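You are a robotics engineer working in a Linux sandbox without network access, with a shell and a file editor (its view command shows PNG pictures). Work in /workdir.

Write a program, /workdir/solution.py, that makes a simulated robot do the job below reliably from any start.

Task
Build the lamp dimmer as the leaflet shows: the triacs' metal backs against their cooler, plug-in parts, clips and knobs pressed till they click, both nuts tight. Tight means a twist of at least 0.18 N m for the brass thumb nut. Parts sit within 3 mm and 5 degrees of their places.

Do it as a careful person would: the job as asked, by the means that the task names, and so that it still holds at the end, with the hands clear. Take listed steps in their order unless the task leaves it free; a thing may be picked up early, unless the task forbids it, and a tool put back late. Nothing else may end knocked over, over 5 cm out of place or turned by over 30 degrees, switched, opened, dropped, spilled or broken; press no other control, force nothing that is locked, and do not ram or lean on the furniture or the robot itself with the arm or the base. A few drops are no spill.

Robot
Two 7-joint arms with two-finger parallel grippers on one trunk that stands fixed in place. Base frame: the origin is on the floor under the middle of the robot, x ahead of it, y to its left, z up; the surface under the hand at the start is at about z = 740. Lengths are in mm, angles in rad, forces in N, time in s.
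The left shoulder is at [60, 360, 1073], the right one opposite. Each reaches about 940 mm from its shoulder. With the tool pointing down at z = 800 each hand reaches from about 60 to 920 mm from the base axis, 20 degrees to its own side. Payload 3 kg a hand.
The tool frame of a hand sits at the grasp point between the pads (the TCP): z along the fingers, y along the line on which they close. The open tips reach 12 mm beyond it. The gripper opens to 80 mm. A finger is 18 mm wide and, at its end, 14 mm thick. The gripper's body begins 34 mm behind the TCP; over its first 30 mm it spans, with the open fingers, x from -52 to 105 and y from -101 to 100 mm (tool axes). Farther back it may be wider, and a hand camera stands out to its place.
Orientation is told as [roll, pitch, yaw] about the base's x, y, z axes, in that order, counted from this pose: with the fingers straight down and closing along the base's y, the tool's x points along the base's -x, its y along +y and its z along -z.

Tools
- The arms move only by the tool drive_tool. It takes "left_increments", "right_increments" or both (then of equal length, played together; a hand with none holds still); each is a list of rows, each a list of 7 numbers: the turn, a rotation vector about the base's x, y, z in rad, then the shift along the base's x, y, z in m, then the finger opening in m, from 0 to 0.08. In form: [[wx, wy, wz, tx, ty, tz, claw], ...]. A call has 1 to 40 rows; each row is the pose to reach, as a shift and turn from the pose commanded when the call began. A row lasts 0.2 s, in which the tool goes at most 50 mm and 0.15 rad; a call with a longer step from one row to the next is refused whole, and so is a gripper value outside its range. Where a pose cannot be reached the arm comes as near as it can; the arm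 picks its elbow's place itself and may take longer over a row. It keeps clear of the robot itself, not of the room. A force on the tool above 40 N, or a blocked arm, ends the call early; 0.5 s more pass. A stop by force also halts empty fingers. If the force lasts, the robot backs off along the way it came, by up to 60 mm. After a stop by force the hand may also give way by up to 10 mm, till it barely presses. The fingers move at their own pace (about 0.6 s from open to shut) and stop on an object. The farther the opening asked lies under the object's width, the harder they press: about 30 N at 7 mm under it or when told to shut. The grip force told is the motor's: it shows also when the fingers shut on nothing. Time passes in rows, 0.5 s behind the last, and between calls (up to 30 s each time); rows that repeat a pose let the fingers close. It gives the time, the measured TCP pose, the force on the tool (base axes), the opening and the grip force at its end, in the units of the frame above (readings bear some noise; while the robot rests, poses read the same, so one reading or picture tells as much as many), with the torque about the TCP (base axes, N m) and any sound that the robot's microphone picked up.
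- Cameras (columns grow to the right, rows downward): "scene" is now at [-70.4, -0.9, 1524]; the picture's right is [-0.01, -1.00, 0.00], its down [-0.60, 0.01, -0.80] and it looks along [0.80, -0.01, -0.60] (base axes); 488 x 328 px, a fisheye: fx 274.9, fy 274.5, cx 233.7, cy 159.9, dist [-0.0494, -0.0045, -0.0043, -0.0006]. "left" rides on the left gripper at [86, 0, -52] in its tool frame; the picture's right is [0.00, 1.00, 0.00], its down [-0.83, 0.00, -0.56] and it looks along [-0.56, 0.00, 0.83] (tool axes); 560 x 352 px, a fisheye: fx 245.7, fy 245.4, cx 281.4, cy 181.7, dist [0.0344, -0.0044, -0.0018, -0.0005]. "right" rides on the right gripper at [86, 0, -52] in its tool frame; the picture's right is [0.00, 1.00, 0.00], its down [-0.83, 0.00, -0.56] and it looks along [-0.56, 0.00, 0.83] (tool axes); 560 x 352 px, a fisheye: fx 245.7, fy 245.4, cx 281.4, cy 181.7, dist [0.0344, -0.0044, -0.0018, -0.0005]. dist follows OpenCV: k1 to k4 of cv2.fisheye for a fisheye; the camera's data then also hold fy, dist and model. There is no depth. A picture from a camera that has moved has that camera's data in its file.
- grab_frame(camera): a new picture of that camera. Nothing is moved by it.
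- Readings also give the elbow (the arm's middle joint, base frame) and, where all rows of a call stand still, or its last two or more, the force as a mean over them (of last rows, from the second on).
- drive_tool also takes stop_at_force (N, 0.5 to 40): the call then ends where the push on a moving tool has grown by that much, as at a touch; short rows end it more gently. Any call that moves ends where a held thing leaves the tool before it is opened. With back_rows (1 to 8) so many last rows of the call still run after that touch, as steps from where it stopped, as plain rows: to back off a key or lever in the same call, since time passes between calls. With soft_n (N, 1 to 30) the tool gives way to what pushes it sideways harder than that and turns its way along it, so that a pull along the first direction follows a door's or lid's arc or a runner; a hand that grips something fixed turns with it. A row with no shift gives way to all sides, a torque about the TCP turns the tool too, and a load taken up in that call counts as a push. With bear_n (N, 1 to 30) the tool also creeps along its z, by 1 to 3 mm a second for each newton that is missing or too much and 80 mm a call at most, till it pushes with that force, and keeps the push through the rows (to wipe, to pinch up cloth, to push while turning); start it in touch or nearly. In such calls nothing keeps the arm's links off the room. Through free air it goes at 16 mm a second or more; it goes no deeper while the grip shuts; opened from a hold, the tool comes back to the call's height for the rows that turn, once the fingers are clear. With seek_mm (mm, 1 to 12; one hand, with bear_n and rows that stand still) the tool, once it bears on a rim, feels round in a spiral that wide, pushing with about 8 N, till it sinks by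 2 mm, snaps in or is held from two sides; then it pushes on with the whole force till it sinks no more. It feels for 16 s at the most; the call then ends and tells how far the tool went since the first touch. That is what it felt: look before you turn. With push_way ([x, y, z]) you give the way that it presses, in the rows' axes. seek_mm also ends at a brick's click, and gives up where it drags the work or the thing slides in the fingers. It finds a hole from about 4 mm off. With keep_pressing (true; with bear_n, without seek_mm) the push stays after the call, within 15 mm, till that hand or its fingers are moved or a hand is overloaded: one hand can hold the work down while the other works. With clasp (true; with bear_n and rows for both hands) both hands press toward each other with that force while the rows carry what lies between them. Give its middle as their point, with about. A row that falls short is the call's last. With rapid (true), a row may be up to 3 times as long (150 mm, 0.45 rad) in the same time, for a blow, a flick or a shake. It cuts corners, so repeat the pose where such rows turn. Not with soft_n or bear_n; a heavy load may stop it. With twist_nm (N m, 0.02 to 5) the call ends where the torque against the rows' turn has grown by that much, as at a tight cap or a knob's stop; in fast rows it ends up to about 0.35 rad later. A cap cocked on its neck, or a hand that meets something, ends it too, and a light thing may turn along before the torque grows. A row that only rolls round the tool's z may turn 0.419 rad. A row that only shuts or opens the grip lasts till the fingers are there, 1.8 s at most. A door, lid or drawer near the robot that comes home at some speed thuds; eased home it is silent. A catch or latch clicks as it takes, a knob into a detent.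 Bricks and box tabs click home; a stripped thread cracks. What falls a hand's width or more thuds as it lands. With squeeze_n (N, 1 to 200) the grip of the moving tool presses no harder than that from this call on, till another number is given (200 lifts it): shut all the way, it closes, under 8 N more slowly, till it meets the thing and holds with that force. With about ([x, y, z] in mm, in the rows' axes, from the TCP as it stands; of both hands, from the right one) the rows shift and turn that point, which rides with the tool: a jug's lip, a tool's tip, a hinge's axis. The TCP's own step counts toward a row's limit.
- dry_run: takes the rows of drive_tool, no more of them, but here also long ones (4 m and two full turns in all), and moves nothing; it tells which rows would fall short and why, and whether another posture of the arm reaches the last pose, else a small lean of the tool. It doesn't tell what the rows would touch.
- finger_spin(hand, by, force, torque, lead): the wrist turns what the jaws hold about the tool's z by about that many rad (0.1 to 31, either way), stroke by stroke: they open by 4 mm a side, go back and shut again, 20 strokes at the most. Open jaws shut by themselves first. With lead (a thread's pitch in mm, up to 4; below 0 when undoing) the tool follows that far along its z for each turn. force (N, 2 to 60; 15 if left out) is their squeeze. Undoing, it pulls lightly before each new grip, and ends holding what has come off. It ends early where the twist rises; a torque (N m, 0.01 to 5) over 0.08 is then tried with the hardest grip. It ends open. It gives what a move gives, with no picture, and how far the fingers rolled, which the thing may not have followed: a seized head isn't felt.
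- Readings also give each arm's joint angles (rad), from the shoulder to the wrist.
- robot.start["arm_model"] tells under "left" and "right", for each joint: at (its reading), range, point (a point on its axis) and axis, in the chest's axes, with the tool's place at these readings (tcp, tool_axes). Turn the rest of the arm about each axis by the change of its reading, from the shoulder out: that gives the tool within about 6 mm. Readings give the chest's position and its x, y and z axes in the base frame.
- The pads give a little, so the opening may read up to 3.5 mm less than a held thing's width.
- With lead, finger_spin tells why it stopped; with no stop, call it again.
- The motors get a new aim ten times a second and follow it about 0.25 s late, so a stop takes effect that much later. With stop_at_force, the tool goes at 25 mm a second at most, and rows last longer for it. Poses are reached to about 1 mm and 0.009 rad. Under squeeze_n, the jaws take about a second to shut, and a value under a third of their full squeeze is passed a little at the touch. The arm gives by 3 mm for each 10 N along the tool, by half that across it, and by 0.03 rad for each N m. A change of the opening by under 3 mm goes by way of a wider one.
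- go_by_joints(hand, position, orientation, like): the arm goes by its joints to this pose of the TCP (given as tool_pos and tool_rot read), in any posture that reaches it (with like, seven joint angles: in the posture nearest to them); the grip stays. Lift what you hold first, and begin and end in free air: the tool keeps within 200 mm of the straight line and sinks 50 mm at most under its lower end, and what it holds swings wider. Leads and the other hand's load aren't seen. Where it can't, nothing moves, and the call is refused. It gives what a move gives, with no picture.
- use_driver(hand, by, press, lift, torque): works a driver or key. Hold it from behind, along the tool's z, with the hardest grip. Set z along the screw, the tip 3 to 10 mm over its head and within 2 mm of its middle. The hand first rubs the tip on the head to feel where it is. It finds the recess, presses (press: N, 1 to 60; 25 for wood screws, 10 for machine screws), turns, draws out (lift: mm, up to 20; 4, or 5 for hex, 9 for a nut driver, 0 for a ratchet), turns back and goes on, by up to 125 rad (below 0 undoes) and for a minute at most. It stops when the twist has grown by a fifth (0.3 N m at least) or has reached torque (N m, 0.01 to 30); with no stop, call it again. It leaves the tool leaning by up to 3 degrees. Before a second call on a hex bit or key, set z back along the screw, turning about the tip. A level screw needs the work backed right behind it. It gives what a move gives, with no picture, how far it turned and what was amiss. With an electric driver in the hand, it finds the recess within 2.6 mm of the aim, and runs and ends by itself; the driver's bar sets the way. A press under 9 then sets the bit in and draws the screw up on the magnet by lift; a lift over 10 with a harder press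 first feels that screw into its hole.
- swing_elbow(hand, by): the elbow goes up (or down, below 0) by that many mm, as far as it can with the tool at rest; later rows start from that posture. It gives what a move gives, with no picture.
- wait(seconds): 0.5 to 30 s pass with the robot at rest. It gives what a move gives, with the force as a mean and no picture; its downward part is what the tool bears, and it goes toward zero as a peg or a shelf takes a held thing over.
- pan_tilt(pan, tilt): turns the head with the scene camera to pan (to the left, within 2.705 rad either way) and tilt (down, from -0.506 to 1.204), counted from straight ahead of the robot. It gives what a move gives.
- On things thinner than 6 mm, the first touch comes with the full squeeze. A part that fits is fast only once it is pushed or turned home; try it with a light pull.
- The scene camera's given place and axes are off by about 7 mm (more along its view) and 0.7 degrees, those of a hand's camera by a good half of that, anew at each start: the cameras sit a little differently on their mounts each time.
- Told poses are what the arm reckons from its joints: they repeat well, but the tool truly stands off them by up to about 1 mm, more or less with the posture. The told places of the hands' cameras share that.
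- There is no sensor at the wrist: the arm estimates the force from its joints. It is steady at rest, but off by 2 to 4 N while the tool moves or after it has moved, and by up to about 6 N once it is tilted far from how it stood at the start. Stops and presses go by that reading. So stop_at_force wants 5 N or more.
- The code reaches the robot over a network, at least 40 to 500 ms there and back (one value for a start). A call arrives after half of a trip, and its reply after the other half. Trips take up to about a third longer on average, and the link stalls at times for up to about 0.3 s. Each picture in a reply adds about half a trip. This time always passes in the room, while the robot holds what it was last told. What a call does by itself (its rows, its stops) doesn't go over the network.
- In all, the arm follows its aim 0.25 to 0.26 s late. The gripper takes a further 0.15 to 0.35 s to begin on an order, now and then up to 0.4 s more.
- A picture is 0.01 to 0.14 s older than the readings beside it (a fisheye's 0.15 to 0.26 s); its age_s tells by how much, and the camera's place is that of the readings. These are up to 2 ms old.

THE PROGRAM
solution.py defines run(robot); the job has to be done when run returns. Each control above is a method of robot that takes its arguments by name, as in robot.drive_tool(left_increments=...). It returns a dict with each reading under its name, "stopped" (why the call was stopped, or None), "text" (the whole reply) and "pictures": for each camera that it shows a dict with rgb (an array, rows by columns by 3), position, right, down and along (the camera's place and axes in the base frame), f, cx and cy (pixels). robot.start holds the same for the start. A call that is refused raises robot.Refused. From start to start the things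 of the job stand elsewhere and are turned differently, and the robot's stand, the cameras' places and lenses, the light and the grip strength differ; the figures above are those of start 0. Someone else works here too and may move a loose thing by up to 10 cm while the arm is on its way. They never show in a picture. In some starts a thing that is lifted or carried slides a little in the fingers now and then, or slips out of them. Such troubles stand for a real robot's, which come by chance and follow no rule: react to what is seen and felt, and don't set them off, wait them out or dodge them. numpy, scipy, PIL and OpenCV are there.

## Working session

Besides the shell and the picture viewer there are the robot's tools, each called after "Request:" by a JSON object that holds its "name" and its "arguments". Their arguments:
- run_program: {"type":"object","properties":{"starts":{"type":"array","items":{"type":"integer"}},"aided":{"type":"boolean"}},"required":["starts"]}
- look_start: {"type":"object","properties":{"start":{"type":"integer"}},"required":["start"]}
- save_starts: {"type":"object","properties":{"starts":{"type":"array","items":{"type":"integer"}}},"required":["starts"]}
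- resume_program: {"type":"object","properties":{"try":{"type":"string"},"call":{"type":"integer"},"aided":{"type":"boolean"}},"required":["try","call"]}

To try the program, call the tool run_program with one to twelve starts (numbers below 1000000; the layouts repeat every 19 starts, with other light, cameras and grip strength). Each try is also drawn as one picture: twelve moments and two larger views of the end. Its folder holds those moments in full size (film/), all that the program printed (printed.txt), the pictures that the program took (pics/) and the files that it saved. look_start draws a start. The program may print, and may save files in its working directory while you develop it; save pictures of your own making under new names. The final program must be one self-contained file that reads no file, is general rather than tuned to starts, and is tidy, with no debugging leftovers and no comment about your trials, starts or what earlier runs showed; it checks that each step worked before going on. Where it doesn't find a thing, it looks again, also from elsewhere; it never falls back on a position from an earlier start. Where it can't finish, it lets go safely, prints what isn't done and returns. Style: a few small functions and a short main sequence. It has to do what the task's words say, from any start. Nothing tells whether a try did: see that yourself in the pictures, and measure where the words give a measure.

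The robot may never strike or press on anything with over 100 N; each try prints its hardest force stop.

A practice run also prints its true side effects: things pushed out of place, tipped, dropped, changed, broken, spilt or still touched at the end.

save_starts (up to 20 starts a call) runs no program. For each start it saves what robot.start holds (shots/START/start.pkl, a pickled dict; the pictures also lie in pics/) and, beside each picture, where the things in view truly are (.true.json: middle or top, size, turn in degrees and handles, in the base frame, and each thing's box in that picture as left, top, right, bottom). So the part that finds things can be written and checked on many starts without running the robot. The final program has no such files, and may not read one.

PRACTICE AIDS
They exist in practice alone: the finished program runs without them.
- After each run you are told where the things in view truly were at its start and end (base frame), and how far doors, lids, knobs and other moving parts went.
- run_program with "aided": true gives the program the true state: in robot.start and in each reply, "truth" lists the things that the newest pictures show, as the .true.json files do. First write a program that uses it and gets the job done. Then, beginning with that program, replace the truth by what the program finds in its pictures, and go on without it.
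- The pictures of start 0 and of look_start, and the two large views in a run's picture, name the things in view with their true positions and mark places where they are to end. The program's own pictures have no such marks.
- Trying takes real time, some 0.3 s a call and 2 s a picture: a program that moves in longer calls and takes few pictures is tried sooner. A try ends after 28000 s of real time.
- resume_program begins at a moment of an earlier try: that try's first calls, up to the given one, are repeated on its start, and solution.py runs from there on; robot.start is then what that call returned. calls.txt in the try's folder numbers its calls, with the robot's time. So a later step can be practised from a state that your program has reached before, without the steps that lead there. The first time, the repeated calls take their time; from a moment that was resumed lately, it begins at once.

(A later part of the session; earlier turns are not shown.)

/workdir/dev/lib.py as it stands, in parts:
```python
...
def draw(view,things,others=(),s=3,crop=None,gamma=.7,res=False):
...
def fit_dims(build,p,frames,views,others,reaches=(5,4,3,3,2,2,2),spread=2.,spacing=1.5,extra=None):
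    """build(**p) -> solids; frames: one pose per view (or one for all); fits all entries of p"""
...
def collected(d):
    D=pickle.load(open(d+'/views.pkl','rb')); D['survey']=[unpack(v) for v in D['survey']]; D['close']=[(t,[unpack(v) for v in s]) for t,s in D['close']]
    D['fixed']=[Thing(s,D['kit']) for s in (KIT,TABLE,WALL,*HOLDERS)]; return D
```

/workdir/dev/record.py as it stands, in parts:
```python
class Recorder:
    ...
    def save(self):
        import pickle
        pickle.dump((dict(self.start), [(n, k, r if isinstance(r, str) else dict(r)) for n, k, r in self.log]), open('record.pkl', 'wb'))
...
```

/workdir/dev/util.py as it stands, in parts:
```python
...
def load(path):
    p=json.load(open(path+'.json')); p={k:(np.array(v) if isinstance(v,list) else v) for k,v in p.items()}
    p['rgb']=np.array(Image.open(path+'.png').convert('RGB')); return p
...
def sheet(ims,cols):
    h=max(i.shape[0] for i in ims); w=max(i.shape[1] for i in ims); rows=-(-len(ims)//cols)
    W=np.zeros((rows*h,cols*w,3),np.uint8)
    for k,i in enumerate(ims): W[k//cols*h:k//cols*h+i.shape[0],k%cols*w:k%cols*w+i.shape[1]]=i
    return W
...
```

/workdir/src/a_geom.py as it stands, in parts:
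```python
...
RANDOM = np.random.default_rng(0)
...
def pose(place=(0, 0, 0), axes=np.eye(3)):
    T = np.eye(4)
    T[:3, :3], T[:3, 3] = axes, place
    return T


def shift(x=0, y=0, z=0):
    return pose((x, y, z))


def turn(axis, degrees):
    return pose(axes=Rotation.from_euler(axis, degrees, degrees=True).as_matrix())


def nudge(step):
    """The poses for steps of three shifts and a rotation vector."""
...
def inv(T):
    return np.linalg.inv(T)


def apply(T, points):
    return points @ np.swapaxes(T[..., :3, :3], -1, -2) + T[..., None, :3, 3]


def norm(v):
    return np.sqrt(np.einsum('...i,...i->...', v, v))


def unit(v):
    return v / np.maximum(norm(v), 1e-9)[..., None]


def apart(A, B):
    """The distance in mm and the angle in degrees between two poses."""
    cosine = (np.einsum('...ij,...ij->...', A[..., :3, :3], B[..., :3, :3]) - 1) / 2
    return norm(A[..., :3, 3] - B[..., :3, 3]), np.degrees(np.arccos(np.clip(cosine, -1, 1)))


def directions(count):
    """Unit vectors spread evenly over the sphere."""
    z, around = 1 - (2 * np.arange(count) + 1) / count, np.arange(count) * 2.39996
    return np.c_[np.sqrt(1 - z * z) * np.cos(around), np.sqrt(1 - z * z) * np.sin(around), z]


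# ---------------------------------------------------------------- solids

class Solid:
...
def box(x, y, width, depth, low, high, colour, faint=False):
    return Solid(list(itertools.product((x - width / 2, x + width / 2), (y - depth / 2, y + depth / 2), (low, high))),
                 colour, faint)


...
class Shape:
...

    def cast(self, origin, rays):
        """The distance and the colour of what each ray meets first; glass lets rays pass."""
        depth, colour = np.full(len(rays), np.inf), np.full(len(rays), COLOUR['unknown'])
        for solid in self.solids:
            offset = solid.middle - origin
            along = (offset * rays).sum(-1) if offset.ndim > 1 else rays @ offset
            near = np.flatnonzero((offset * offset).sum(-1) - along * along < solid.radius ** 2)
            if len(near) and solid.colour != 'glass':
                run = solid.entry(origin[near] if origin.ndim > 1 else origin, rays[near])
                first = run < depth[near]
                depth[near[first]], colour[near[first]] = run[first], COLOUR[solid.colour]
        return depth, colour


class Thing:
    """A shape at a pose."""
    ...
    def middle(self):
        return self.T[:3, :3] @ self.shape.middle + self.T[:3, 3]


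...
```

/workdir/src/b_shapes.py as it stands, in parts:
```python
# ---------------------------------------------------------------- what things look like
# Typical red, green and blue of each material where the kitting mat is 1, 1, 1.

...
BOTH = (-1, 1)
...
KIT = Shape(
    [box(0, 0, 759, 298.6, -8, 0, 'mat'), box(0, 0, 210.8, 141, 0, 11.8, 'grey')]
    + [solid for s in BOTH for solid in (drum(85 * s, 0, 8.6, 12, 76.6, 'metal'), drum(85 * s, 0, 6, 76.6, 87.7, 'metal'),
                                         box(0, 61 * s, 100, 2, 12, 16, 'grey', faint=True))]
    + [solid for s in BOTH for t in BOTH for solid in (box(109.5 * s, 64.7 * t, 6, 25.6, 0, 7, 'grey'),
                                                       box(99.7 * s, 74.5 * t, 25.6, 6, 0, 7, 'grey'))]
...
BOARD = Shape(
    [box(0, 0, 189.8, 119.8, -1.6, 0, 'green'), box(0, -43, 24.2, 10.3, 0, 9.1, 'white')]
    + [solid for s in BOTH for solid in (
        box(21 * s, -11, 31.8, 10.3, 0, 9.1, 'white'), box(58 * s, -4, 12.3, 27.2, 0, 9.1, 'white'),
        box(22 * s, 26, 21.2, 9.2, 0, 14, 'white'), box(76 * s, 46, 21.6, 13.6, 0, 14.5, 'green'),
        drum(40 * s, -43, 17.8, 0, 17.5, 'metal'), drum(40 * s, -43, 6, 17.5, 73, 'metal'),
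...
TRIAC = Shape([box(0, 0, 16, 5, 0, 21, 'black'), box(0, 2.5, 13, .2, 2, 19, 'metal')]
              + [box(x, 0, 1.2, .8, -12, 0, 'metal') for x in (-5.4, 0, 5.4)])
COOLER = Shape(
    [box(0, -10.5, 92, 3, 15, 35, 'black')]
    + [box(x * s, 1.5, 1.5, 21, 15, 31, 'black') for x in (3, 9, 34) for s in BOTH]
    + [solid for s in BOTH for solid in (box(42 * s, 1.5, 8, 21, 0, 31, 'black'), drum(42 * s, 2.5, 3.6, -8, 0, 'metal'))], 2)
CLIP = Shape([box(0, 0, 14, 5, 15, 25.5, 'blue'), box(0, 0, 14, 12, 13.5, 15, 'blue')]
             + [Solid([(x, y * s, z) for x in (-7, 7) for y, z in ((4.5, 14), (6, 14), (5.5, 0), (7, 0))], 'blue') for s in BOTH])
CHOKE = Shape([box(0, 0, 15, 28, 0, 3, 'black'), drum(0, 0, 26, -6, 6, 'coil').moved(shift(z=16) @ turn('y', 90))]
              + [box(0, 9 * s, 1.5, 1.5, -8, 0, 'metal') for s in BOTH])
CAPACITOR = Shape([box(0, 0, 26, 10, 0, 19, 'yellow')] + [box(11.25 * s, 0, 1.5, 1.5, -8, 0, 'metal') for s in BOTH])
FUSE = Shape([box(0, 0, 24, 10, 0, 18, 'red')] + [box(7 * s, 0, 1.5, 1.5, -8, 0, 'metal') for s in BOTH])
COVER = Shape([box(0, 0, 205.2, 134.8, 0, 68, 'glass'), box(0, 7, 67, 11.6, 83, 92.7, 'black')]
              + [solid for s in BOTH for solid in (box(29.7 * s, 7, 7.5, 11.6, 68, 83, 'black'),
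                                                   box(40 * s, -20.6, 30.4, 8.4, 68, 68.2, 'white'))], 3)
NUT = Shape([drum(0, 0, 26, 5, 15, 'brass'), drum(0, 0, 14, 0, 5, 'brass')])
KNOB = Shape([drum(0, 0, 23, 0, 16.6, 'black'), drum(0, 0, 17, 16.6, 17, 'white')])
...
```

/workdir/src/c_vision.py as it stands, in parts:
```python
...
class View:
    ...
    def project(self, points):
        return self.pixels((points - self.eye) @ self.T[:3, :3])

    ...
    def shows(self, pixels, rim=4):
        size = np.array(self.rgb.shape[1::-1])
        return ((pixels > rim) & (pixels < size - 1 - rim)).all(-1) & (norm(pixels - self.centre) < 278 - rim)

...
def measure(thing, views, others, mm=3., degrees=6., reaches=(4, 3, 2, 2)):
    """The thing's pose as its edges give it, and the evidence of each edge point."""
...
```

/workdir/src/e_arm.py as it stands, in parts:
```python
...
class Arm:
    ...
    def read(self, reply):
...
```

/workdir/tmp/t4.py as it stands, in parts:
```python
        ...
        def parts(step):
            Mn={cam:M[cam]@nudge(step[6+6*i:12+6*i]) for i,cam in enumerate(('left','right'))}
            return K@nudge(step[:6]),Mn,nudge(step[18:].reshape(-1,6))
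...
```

```bash
cd /workdir; python3 - <<'E'
import re
p='src/b_shapes.py'; s=open(p).read()
a=s.index('# Typical red'); b=s.index('BOTH =')
s=s[:a]+'''# Each material's red, green and blue where the mat is 1, 1, 1, and how its brightness and its hue vary.

TINTS = dict(
    unknown=(.6, .6, .6, .8, .15), glass=(.7, .7, .7, .8, .15), metal=(.7, .7, .7, .5, .08), mat=(1, 1, 1, .2, .02),
    table=(.5, .72, .98, .2, .03), pink=(1.1, .68, .8, .3, .06), grey=(.58, .58, .68, .3, .03),
    black=(.15, .15, .16, .5, .05), blue=(.25, .33, .5, .4, .08), green=(.15, .42, .22, .3, .08),
    white=(1.1, 1.1, 1.05, .3, .04), yellow=(1, .78, .15, .3, .08), red=(.9, .18, .15, .3, .08),
    brass=(.9, .65, .2, .3, .08), coil=(.6, .4, .1, .6, .1), pad=(.25, .25, .25, .4, .03), hand=(.9, .9, .95, .4, .03),
    paper=(1, 1, 1, .6, .1))
COLOUR = {name: k for k, name in enumerate(TINTS)}
TINT, SHADE, HUE = np.split(np.array(list(TINTS.values()), np.float32), [3, 4], 1)
'''+s[b:]
open(p,'w').write(s)
p='src/a_geom.py'; s=open(p).read()
s=s.replace('''# ---------------------------------------------------------------- solids
''','''def frame(z):
    """A turn that takes the z axis to a direction."""
    x = unit(np.cross([.1, .9, .3] if abs(z[1]) < .7 * norm(z) else [.9, .1, .3], z))
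    return pose(axes=np.c_[x, np.cross(unit(z), x), unit(z)])


# ---------------------------------------------------------------- solids

SIGHTS = directions(150)

''').replace('around), z]\n\n\ndef frame','around), z]\n\n\ndef frame')
s=s.replace('''    def cast(self, origin, rays):
        """The distance and the colour of what each ray meets first; glass lets rays pass."""''','''    @functools.cached_property
    def skin(self):
        """Points on the faces, their colours, and the area that each shows to each line of sight."""
        solids = [s for s in self.solids if s.colour != 'glass']
        areas = [norm(np.cross(*(s.triangles[:, 1:] - s.triangles[:, :1]).swapaxes(0, 1))) / 2 for s in solids]
        shares, rows = np.array([area.sum() ** .6 for area in areas]), []
        for solid, area, count in zip(solids, areas, np.ceil(260 * shares / shares.sum()).astype(int)):
            face = np.searchsorted(np.cumsum(area), (np.arange(count) + .5) / count * area.sum())
            a, b = np.sqrt(np.arange(count) * .7549 % 1 * .98 + .01), (np.arange(count) * .5698 + .5) % 1
            point = np.einsum('kn,nkc->nc', [1 - a, a * (1 - b), a * b], solid.triangles[face])
            rows.append(np.c_[point, solid.normals[face] * area.sum() / count, np.full(count, COLOUR[solid.colour])])
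        point, normal, colour = np.split(np.vstack(rows), [3, 6], 1)
        depth = self.cast((point + 300 * SIGHTS[:, None]).reshape(-1, 3), np.repeat(-SIGHTS, len(point), 0))[0]
        shown = np.clip(SIGHTS @ normal.T, 0, None) * (depth.reshape(len(SIGHTS), -1) > 299.95)
        used = shown.any(0)
        return np.c_[point, np.ones(len(point))][used].T.astype(np.float32), colour[used, 0].astype(np.int32), shown[:, used].astype(np.float32)

    def cast(self, origin, rays):
        """The distance and the colour of what each ray meets first; glass lets rays pass."""''')
open(p,'w').write(s)
E
cat > src/d_search.py <<'E'


# ---------------------------------------------------------------- finding by colours

def likeness(rgb):
    """The log likelihood of each colour under each material."""
    along = np.maximum(rgb @ unit(TINT).T, .04)
    blur = .025 ** 2 + (HUE.T * along) ** 2
    off = np.maximum((rgb * rgb).sum(1)[:, None] - along * along, 0)
    shade = np.log(along / norm(TINT)) / SHADE.T
    return -3 * np.log1p(off / blur / 4) - 2.5 * np.log1p(shade * shade / 4) - np.log(blur * SHADE.T * along)


def gains(view, rays, things):
    """For a table of rays: how far the known things are, and how much better each material explains the pixel."""
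    pixels = view.project(view.eye + rays)
    rgb, shown = view.colours(pixels).reshape(-1, 3), np.flatnonzero(view.shows(pixels))
    depth, gain = np.zeros(len(rgb), np.float32), np.zeros((len(rgb), len(TINT)), np.float32)
    depth[shown], known = cast(things + view.hands, view.eye, rays.reshape(-1, 3)[shown])
    ground = np.isin(known, (COLOUR['mat'], COLOUR['table']))
    light = np.percentile(rgb[shown][ground].sum(1) / TINT[known[ground]].sum(1), 65) if ground.sum() > 200 else 1
    likely = likeness(rgb[shown] / np.float32(np.clip(light, .6, 1.3)))
    expected = np.maximum(likely[np.arange(len(known)), known], likely[:, :COLOUR['grey'] + 1].max(1) - 1.5)
    gain[shown] = np.clip(likely - expected[:, None], -3, 3)
    return depth, gain


class Patch:
    """The gains in a square cut out of a view round a place."""

    def __init__(self, view, centre, radius, things):
        far = norm(centre - view.eye)
        half = radius / np.sqrt(max(far ** 2 - radius ** 2, radius ** 2 / 3))
        self.size = int(np.clip(2 * half * view.focal[0], 16, 128))
        self.focal, self.weight = self.size / 2 / half, min(150 / far, 1.2) ** 2
        camera = shift(*view.eye) @ frame(centre - view.eye)
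        grid = (np.arange(self.size) + .5 - self.size / 2) / self.focal
        rays = unit(np.stack([*np.meshgrid(grid, grid), np.ones((self.size, self.size))], -1))
        depth, self.gain = gains(view, rays @ camera[:3, :3].T, things)
        self.depth, self.back = (depth * rays[..., 2].ravel() + 4).astype(np.float32), inv(camera)

    def score(self, shape, poses):
        """For each pose the gain summed over the area that the shape shows, and that area."""
        spots, colours, shown = shape.skin
        local = (self.back @ poses)[:, :3].astype(np.float32)
        x, y, z = (local.swapaxes(0, 1).reshape(-1, 4) @ spots).reshape(3, len(poses), -1)
        scale = np.float32(self.focal) / np.maximum(z, 1)
        column, row = (np.clip(a * scale + np.float32(self.size / 2), 0, self.size - 1).astype(np.int32) for a in (x, y))
        pixel = row * self.size + column
        eyes = -np.einsum('nc,nck->nk', local[:, :, 3], local[:, :, :3]) - shape.middle
        area = shown[(eyes @ SIGHTS.T).argmax(1)] * (z < self.depth[pixel])
        return self.weight * np.array([np.einsum('ns,ns->n', area, self.gain.ravel()[pixel * len(TINT) + colours]), area.sum(1)])


def fitness(shape, patches, poses):
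    return sum(patch.score(shape, poses) for patch in patches) / sum(patch.weight for patch in patches)


def climb(shape, patches, poses, mm, degrees, keep=16, rounds=12, tries=24):
    """Improves the best of some poses by random steps; returns them, best first, with their scores."""
    centre = shift(*shape.middle)
    score = fitness(shape, patches, poses)[0]
    for scale in np.geomspace(1, .12, rounds):
        best = np.argsort(-score)[:max(keep, len(poses) // 4 if len(poses) < 40 * keep else 10 * keep)]
        poses, count = poses[best], max(4, tries * keep // len(best))
        steps = RANDOM.normal(size=(len(poses), count, 6)) * np.repeat([mm, np.radians(degrees)], 3) * scale
        steps *= RANDOM.random(steps.shape) < .6
        steps[:, 0] = 0
        trials = poses[:, None] @ centre @ nudge(steps.reshape(-1, 6)).reshape(-1, count, 4, 4) @ inv(centre)
        scores = fitness(shape, patches, trials.reshape(-1, 4, 4))[0].reshape(-1, count)
        poses, score = trials[np.arange(len(poses)), scores.argmax(1)], scores.max(1)
    return poses[np.argsort(-score)], np.sort(score)[::-1]
E
cat > src/d_kinds.py <<'E'


# ---------------------------------------------------------------- the kinds of parts

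class Kind:
    """A kind of part: its shape, what to look for and at what height, and which turns leave it the same."""

    def __init__(self, name, shape, colour, heights, tilt, folds, count):
        self.name, self.shape, self.colour, self.heights, self.count = name, shape, COLOUR[colour], heights, count
        self.same = np.array([turn('z', 360 * k / folds) for k in range(folds)])
        marks = np.vstack([s.corners for s in shape.solids if s.colour == colour][:1 if colour == 'green' else None])
        self.mark, self.size = (marks.min(0) + marks.max(0)) / 2, np.sort(np.ptp(marks, axis=0))[1]
        self.tilt, self.folds = tilt, folds

    def turns(self, step):
        """The turns in which the part may be found, about so many degrees apart."""
        ups = np.vstack([[0, 0, 1], directions(int(41000 / step ** 2))])
        ups = ups[ups[:, 2] >= np.cos(np.radians(self.tilt))]
        spins = np.arange(0, 360 / self.folds, step)
        return np.array([frame(up) for up in ups])[:, None] @ np.array([turn('z', a) for a in spins])


KINDS = {kind.name: kind for kind in (
    Kind('board', BOARD, 'green', (10,), 22, 1, 1), Kind('cover', COVER, 'black', (86,), 1, 1, 1),
    Kind('cooler', COOLER, 'black', (10, 28), 180, 1, 1), Kind('triac', TRIAC, 'black', (2, 24), 180, 1, 2),
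    Kind('clip', CLIP, 'blue', (0, 12), 180, 2, 2), Kind('choke', CHOKE, 'coil', (-2, 8), 180, 2, 2),
    Kind('fuse', FUSE, 'red', (-3, 7), 180, 2, 1), Kind('capacitor', CAPACITOR, 'yellow', (-3, 7), 180, 2, 2),
    Kind('nut', NUT, 'brass', (0, 9), 180, 24, 2), Kind('knob', KNOB, 'black', (0, 9), 180, 24, 2))}
E
cat >> dev/lib.py <<'E'
NAMES={'dimmer board':'board','dimmer cover':'cover','triac cooler':'cooler','power triac':'triac','spring clip':'clip','ring choke':'choke','plug-in fuse':'fuse','mains capacitor':'capacitor','brass thumb nut':'nut','dimmer knob':'knob'}
RUNS=['runs/009_start2']+['runs/010_start%d'%s for s in (0,3,7,9,12,16,20,32)]
def tilt_yaw(T): return np.degrees(np.arccos(np.clip(T[2,2],-1,1))),np.degrees(np.arctan2(T[1,0],T[0,0]))
E
cat > /tmp/a.py <<'E'
exec(open('/workdir/dev/lib.py').read())
D=collected(RUNS[2]); ims=[]
for t,V in D['close']:
    if t['name'] not in NAMES or not V: continue
    k=KINDS[NAMES[t['name']]]; sh=k.shape; c=np.array(t['centre']); t0=time.time()
    P=[Patch(v,c,sh.radius+14,D['fixed']) for v in V]; t1=time.time()
    T=shift(*c)@k.turns(20 if sh.radius<60 else 8).reshape(-1,4,4)@shift(*-sh.middle)
    Ts,sc=climb(sh,P,T,2.5,12 if sh.radius<60 else 4); t2=time.time()
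    M,ev=measure(Thing(sh,Ts[0]),V,D['fixed'])
    print(k.name,len(T),'%.2f %.2f %.2f'%(t1-t0,t2-t1,time.time()-t2),sc[[0,3,8]].round(),fitness(sh,P,M[None]).T.round(),(Thing(sh,M).middle-c).round(1),np.round(tilt_yaw(M)),t['tilt'],t['yaw'],'ev %.2f'%ev.mean())
    for v in V[:2]: ims.append(cv2.resize(draw(v,[Thing(sh,M)],D['fixed'],s=3,crop=float(min(170,sh.radius*1.2*245/norm(v.eye-c)))),(260,260),interpolation=cv2.INTER_AREA))
save('/tmp/s.png',sheet(ims,6))
E
python3 /tmp/a.py
```

```text
nut 103 0.04 0.06 0.02 [1027.  993.  920.] [[988. 508.]] [-0.3 -0.1 -0.9] [14. 11.] 10 158.0 ev 0.21
nut 103 0.03 0.03 0.02 [814. 779. 715.] [[637. 505.]] [ 0.2 -0.5  1.6] [ 18. -13.] 9 -42.0 ev 0.22
board 1080 0.03 0.07 0.04 [14214. 13108. 12519.] [[10810. 14421.]] [-0.1  0.5  0.1] [ 0. 36.] 0 36.0 ev 0.61
cooler 1854 0.05 0.09 0.04 [5254. 5112. 4684.] [[4705. 2087.]] [-0.6  0.3 -0.1] [  0. -90.] 0 -90.0 ev 0.57
clip 927 0.04 0.06 0.04 [344. 339. 322.] [[277. 279.]] [-0.1  0.2 -0.4] [ 1. 99.] 0 -81.0 ev 0.43
triac 1854 0.04 0.07 0.03 [273. 270. 253.] [[233. 259.]] [ 0.2  0.5 -0.3] [  2. -90.] 0 -90.0 ev 0.55
clip 927 0.03 0.05 0.03 [314. 297. 282.] [[208. 281.]] [-0.4  0.6 -0.1] [  3. 112.] 0 111.0 ev 0.40
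choke 927 0.04 0.07 0.03 [1500. 1468. 1420.] [[1362.  682.]] [-0.  -0.4 -1.4] [ 95. -18.] 90 -5.0 ev 0.42
capacitor 927 0.04 0.06 0.02 [1305. 1282. 1248.] [[1209.  562.]] [-0.6 -0.1 -0.5] [80.  3.] 90 179.0 ev 0.37
choke 927 0.04 0.04 0.03 [1515. 1447. 1316.] [[1366.  718.]] [-0.4 -0.3 -2.7] [  97. -110.] 93 -4.0 ev 0.26
fuse 927 0.03 0.05 0.02 [865. 794. 773.] [[767. 469.]] [-0.7  0.3  0.2] [83. -8.] 90 170.0 ev 0.42
knob 103 0.01 0.04 0.02 [506. 470. 403.] [[ 91. 513.]] [ 0.1 -0.1  1. ] [  0. -22.] 0 -150.0 ev 0.71
knob 103 0.02 0.03 0.02 [892. 813. 752.] [[685. 521.]] [-0.   0.3  1. ] [ 1. 29.] 0 -90.0 ev 0.67
capacitor 927 0.04 0.05 0.04 [612. 538. 512.] [[416. 339.]] [ 3.8  1.2 -7.2] [ 91. 167.] 109 172.0 ev 0.30
cover 45 0.03 0.04 0.03 [2245. 2149. 1798.] [[2072. 1487.]] [ 0.8  0.1 -1.1] [  1. 119.] 0 119.0 ev 0.50
```

View /tmp/s.png

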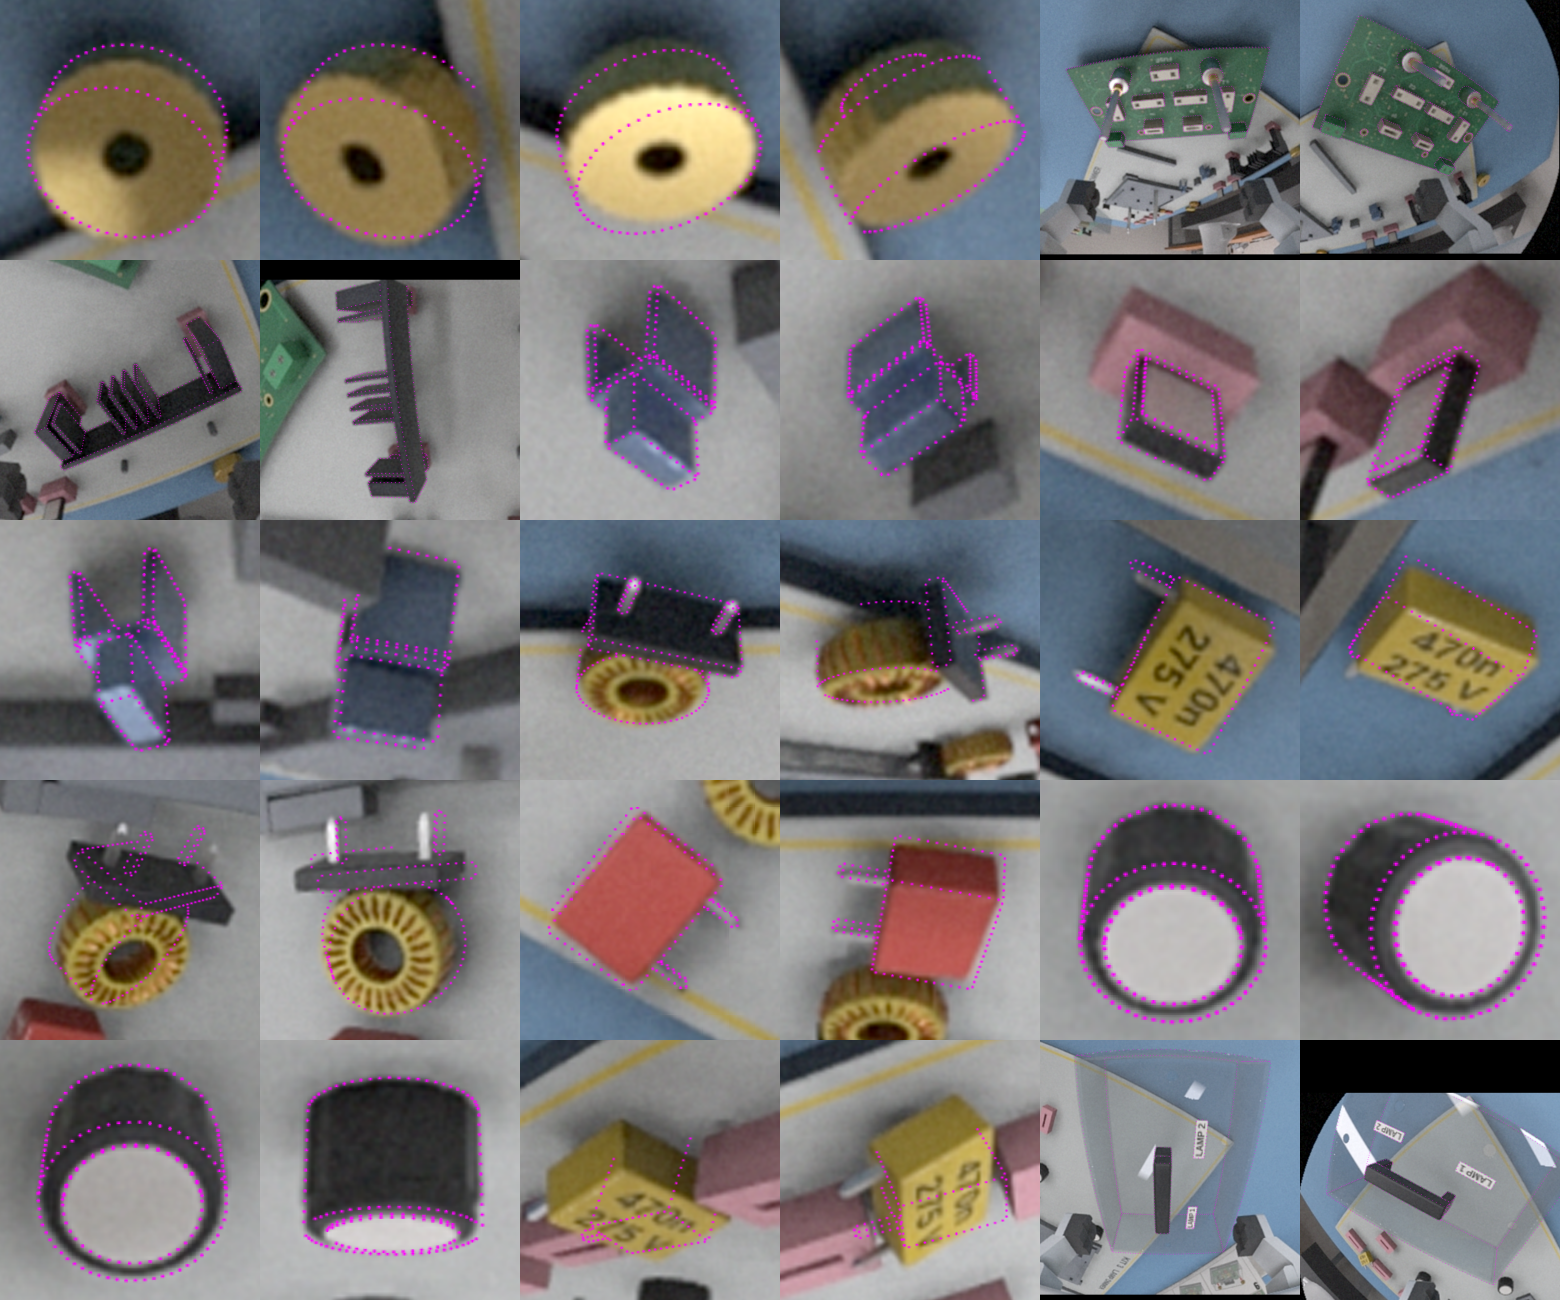

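```bash
cd /workdir; python3 - <<'E'
p='src/a_geom.py'; s=open(p).read()
a=s.index('    @functools.cached_property\n    def skin'); b=s.index('    def cast(self, origin, rays):\n        """The distance and the colour of what each ray meets first; glass')
s=s[:a]+'''    def unhidden(self, points):
        """Which points can be seen along each line of sight."""
        depth = self.cast((points + 300 * SIGHTS[:, None]).reshape(-1, 3), np.repeat(-SIGHTS, len(points), 0))[0]
        return depth.reshape(len(SIGHTS), -1) > 299.7

    @functools.cached_property
    def skin(self):
        """Points on the faces, their colours, and the area that each shows to each line of sight."""
        solids = [s for s in self.solids if s.colour != 'glass']
        areas = [norm(np.cross(*(s.triangles[:, 1:] - s.triangles[:, :1]).swapaxes(0, 1))) / 2 for s in solids]
        shares, rows = np.array([area.sum() ** .6 for area in areas]), []
        for solid, area, count in zip(solids, areas, np.ceil(300 * shares / shares.sum()).astype(int)):
            face = np.searchsorted(np.cumsum(area), (np.arange(count) + .5) / count * area.sum())
            a, b = np.sqrt((np.arange(count) * .7549 + .5) % 1), (np.arange(count) * .5698 + .5) % 1
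            point = np.einsum('kn,nkc->nc', [1 - a, a * (1 - b), a * b], solid.triangles[face])
            rows.append(np.c_[point, solid.normals[face] * area.sum() / count, np.full(count, COLOUR[solid.colour])])
        point, normal, colour = np.split(np.vstack(rows), [3, 6], 1)
        shown = np.clip(SIGHTS @ normal.T, 0, None) * self.unhidden(point)
        used = shown.any(0)
        return point[used], colour[used, 0].astype(np.int32), shown[:, used].astype(np.float32)

    @functools.cached_property
    def rims(self):
        """Points on the edges, their directions, and the length that each shows to each line of sight."""
        point, tangent, left, right = self.edges.swapaxes(0, 1)
        faces_a, faces_b, sharp = SIGHTS @ left.T > 0, SIGHTS @ right.T > 0, (left * right).sum(1) < .8
        shown = np.where(faces_a != faces_b, 1, .6 * faces_a * sharp) * np.sqrt(1.0001 - (SIGHTS @ tangent.T) ** 2)
        used = np.flatnonzero(shown.any(0))
        stride = len(used) // 300 + 1
        used = used[::stride]
        shown = shown[:, used] * self.unhidden(point[used]) * self.spacing * stride
        return point[used], tangent[used], shown.astype(np.float32)

'''+s[b:]
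open(p,'w').write(s)
p='src/d_search.py'; s=open(p).read()
a=s.index('def gains'); b=s.index('def fitness')
s=s[:a]+'''def gains(view, rays, things):
    """For a table of rays: the colours, how far the known things are, and how much better each material fits."""
    pixels = view.project(view.eye + rays)
    table, shown = view.colours(pixels), np.flatnonzero(view.shows(pixels))
    rgb = table.reshape(-1, 3)[shown]
    depth, gain = np.zeros(table.size // 3, np.float32), np.zeros((table.size // 3, len(TINT)), np.float32)
    depth[shown], known = cast(things + view.hands, view.eye, rays.reshape(-1, 3)[shown])
    ground = np.isin(known, (COLOUR['mat'], COLOUR['table']))
    light = np.percentile(rgb[ground].sum(1) / TINT[known[ground]].sum(1), 65) if ground.sum() > 200 else 1
    likely = likeness(rgb / np.float32(np.clip(light, .6, 1.3)))
    expected = np.maximum(likely[np.arange(len(known)), known], likely[:, :COLOUR['grey'] + 1].max(1) - 1.5)
    gain[shown] = np.clip(likely - expected[:, None], -3, 3)
    return table, depth, gain


def ridges(rgb):
    """The picture's edges as complex numbers: up to 1 in size, at twice the angle of the edge's normal."""
    tone = cv2.GaussianBlur(np.log(np.maximum(rgb, 0) + .15), None, .8)
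    down, across = np.gradient(tone, axis=(0, 1))
    edge = ((across + 1j * down) ** 2).mean(-1).astype(np.complex64)
    size = np.abs(edge)
    return (edge / (size + .025 ** 2 + .5 * (cv2.dilate(size, np.ones((5, 5))) - size))).ravel()


class Patch:
    """The gains and the edges in a square cut out of a view round a place."""

    def __init__(self, view, centre, radius, things):
        far = norm(centre - view.eye)
        half = radius / np.sqrt(max(far ** 2 - radius ** 2, radius ** 2 / 3))
        self.size = int(np.clip(2 * half * view.focal[0], 16, 160))
        self.focal, self.weight = self.size / 2 / half, min(150 / far, 1.2) ** 2
        camera = shift(*view.eye) @ frame(centre - view.eye)
        grid = (np.arange(self.size) + .5 - self.size / 2) / self.focal
        rays = unit(np.stack([*np.meshgrid(grid, grid), np.ones((self.size, self.size))], -1))
        rgb, depth, self.gain = gains(view, rays @ camera[:3, :3].T, things)
        self.depth, self.back, self.edges = (depth * rays[..., 2].ravel() + 2).astype(np.float32), inv(camera), ridges(rgb)

    def find(self, local, points):
        """Where the points show at each pose: as slopes and as pixels, and whether nothing known hides them."""
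        x, y, z = turned(local, points) + local[:, :, 3].T[..., None]
        x, y = x / z, y / z
        column, row = (np.clip(a * self.focal + self.size / 2, 0, self.size - 1).astype(np.int32) for a in (x, y))
        pixel = row * self.size + column
        return x, y, pixel, z < self.depth[pixel]

    def score(self, shape, poses, sharp):
        """For each pose: the gain summed over the area shown, the edges found along the rims shown, and that area."""
        local = (self.back @ poses)[:, :3].astype(np.float32)
        sight = ((-np.einsum('nc,nck->nk', local[:, :, 3], local[:, :, :3]) - shape.middle) @ SIGHTS.T).argmax(1)
        points, colours, shown = shape.skin
        _, _, pixel, free = self.find(local, points)
        area = shown[sight] * free
        total = np.einsum('ns,ns->n', area, self.gain.ravel()[pixel * len(TINT) + colours])
        if sharp:
            points, tangents, shown = shape.rims
            (x, y, pixel, free), (u, v, w) = self.find(local, points), turned(local, tangents)
            u, v, edge = u - x * w, v - y * w, self.edges[pixel]
            agree = ((v * v - u * u) * edge.real - 2 * u * v * edge.imag) / (u * u + v * v + 1e-9)
            total += sharp * np.einsum('ns,ns->n', shown[sight] * free, np.maximum(agree, 0) ** 2 - .25)
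        return self.weight * np.array([total, area.sum(1)])


def turned(local, vectors):
    return (local[:, :, :3].swapaxes(0, 1).reshape(-1, 3) @ vectors.T.astype(np.float32)).reshape(3, len(local), -1)


'''+s[b:]
s=s[:s.index('def fitness')]+'''def fitness(shape, patches, poses, sharp=10):
    return sum(patch.score(shape, poses, sharp) for patch in patches) / sum(patch.weight for patch in patches)


def climb(shape, patches, poses, mm, degrees, prior=lambda poses: 0, keep=12, rounds=20):
    """Improves the best of some poses by random steps; returns them, best first, with their scores."""
    centre = shift(*shape.middle)
    score = fitness(shape, patches, poses, 0)[0] + prior(poses)
    for k, scale in enumerate(np.geomspace(1, .12, rounds)):
        best = np.argsort(-score)[:int(keep * max(1, 12 * .7 ** k))]
        poses, count = poses[best], max(6, 20 * keep // len(best))
        steps = RANDOM.normal(size=(len(poses), count, 6)) * np.repeat([mm, np.radians(degrees)], 3) * scale
        steps *= RANDOM.random(steps.shape) < .6
        steps[:, 0] = 0
        trials = (poses[:, None] @ centre @ nudge(steps.reshape(-1, 6)).reshape(-1, count, 4, 4) @ inv(centre)).reshape(-1, 4, 4)
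        scores = (fitness(shape, patches, trials, 10 * (k > 1))[0] + prior(trials)).reshape(-1, count)
        poses, score = trials[np.arange(len(poses)) * count + scores.argmax(1)], scores.max(1)
    return poses[np.argsort(-score)], np.sort(score)[::-1]
'''
open(p,'w').write(s)
E
cat > dev/label.py <<'E'
# truth-constrained poses of all parts in the collected runs -> /workdir/labels.pkl
exec(open('/workdir/dev/lib.py').read())
L={}
for r in RUNS:
    D=collected(r); L[r]=[]
    for t,V in D['close']:
        if t['name'] not in NAMES or not V: continue
        k=KINDS[NAMES[t['name']]]; sh=k.shape; c=np.array(t['centre'])
        P=[Patch(v,c,sh.radius+14,D['fixed']) for v in V]
        def prior(T):
            m=apply(T,sh.middle[None])[:,0]-c; tl=np.degrees(np.arccos(np.clip(T[:,2,2],-1,1)))
            dy=(np.degrees(np.arctan2(T[:,1,0],T[:,0,0]))-t['yaw']+180/k.folds)%(360/k.folds)-180/k.folds
            return -sh.radius*(10*(m*m).sum(1)+(tl-t['tilt'])**2+dy**2*(np.abs(T[:,2,0])<.9)*(k.folds<3)*.5)*.5
        T=shift(*c)@k.turns(12 if sh.radius<60 else 4).reshape(-1,4,4)@shift(*-sh.middle)
        Ts,sc=climb(sh,P,T,1,6 if sh.radius<60 else 2,prior)
        L[r].append((k.name,Ts[0],t))
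pickle.dump(L,open('labels.pkl','wb'))
E
cat > dev/train.py <<'E'
exec(open('/workdir/dev/lib.py').read())
from scipy.optimize import minimize
L=pickle.load(open('labels.pkl','rb')); X={c:[] for c in TINTS}
for r in RUNS:
    D=collected(r); parts=[Thing(KINDS[n].shape,T) for n,T,t in L[r]]; j=0
    for t,V in D['close']:
        if t['name'] not in NAMES or not V: continue
        p=parts[j]; j+=1
        if r.endswith('32') and 'cooler' in t['name']: continue
        for v in V+D['survey'][::3]:
            far=norm(p.middle-v.eye)
            if far>300: continue
            half=min((p.shape.radius+14)/far,.8); n=int(min(2*half*245,120)); g=(np.arange(n)+.5-n/2)/n*2*half
            rays=unit(np.stack([*np.meshgrid(g,g),np.ones((n,n))],-1))@frame(p.middle-v.eye)[:3,:3].T
            px=v.project(v.eye+rays); rgb=v.colours(px).reshape(-1,3); ok=v.shows(px).ravel()
            d,c=cast(D['fixed']+parts+v.hands,v.eye,rays.reshape(-1,3))
            gr=np.isin(c,(COLOUR['mat'],COLOUR['table']))&ok
            light=np.clip(np.percentile(rgb[gr].sum(1)/TINT[c[gr]].sum(1),65),.6,1.3) if gr.sum()>200 else 1
            c2=c.reshape(n,n).astype(np.uint8); K=np.ones((3,3),np.uint8); pure=(cv2.erode(c2,K)==cv2.dilate(c2,K)).ravel()
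            for name,i in COLOUR.items():
                w=np.flatnonzero((c==i)&ok&(pure|(name=='metal')))
                if len(w): X[name].append(rgb[RANDOM.choice(w,min(len(w),60))]/light)
out={}; ims=[]
for name,i in COLOUR.items():
    if not X[name]: continue
    x=np.vstack(X[name]).astype(np.float64); x=x[RANDOM.choice(len(x),3000)]
    def f(p):
        global TINT,SHADE,HUE
        TINT,SHADE,HUE=np.exp(p[None,:3]),np.exp(p[None,3:4]),np.exp(p[None,4:5]); return -likeness(x).mean()
    keep=TINT,SHADE,HUE
    p=np.exp(minimize(f,np.log(np.r_[np.median(x,0),.3,.05]),method='Nelder-Mead',options=dict(maxiter=1500)).x); TINT,SHADE,HUE=keep
    print('%s=(%s),'%(name,', '.join(('%.2f'%a).lstrip('0') if k<4 else ('%.3f'%a).lstrip('0') for k,a in enumerate(p))),len(X[name]))
    im=np.full((260,260,3),40,np.uint8); s=x.sum(1)+.02
    for a,b,c in zip((x[:,0]-x[:,2])/s,(2*x[:,1]-x[:,0]-x[:,2])/s/1.73,x): cv2.circle(im,(int(130+a*170),int(130-b*170)),1,(255*np.clip(c*.8,0,1)**.7).tolist(),-1)
    cv2.putText(im,name,(3,14),0,.5,(255,255,255)); cv2.drawMarker(im,(130,130),(255,0,255),0,6); ims.append(im)
save('/tmp/s.png',sheet(ims,6)); pickle.dump(X,open('/tmp/X.pkl','wb'))
E
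time python3 dev/label.py; time python3 dev/train.py
```

```text
unknown=(.72, .71, .71, .30, .000), 94
metal=(.69, .69, .70, .39, .005), 253
mat=(.96, .96, .96, .14, .000), 505
table=(.49, .67, .86, .17, .000), 319
pink=(.75, .50, .54, .41, .000), 248
grey=(.47, .48, .50, .48, .000), 229
black=(.19, .19, .20, .49, .000), 277
blue=(.30, .37, .48, .31, .000), 117
green=(.29, .52, .38, .23, .020), 54
white=(1.19, 1.16, 1.15, .19, .000), 114
yellow=(.87, .73, .30, .38, .047), 115
red=(.93, .35, .33, .24, .027), 66
brass=(.97, .79, .43, .49, .025), 129
coil=(.68, .54, .23, .44, .060), 106
pad=(.22, .22, .23, .20, .000), 113
hand=(.76, .77, .80, .16, .000), 103
real	0m34.199s
user	1m5.568s
sys	0m0.634s

real	0m8.634s
user	0m8.472s
sys	0m0.222s
```

View /tmp/s.png

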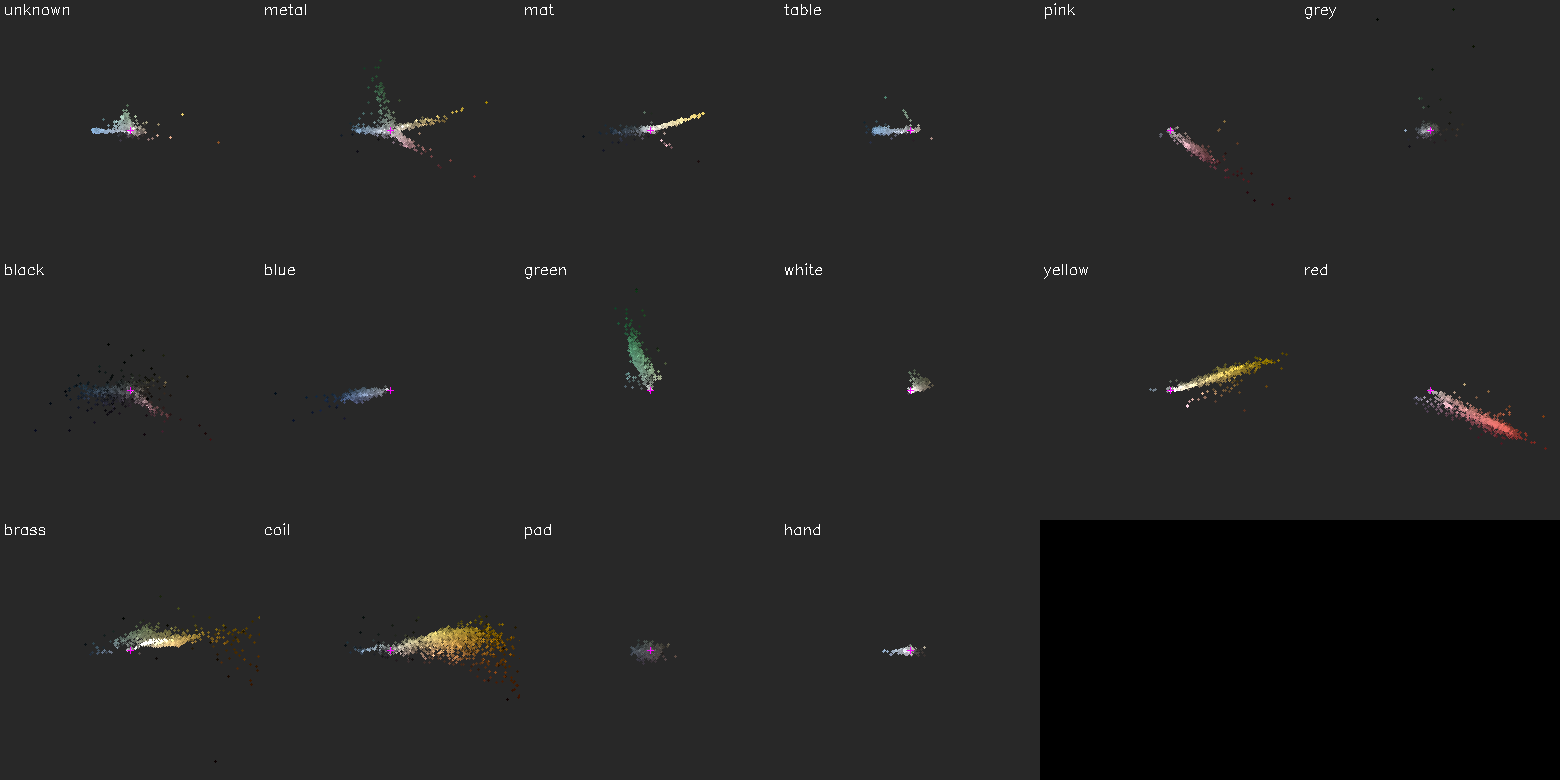

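```bash
cd /workdir; cat > /tmp/a.py <<'E'
exec(open('/workdir/dev/lib.py').read())
D=collected(RUNS[2]); V=D['survey']+[v for t,s in D['close'] for v in s]
def build(x,y,w): return [box(0,y*s,2*x,w,-1,.05,'yellow') for s in BOTH]+[box(x*s,0,w,2*y,-1,.05,'yellow') for s in BOTH]
fit_dims(build,dict(x=373,y=143,w=3),D['kit'],V,D['fixed'],reaches=(4,3,2,2),spacing=4)
ims=[]
for t,s in D['close']:
    if 'nut' in t['name'] or 'choke' in t['name']:
        for v in s: ims.append(draw(v,[Thing(KIT,D['kit'])],s=4,crop=(*(v.project(np.array(t['centre']))-50),*(v.project(np.array(t['centre']))+50))))
save('/tmp/s.png',sheet(ims,4))
E
python3 /tmp/a.py
```

```text
{'x': 374.52, 'y': 144.61, 'w': 3.09} ev 0.41 n 22104
```

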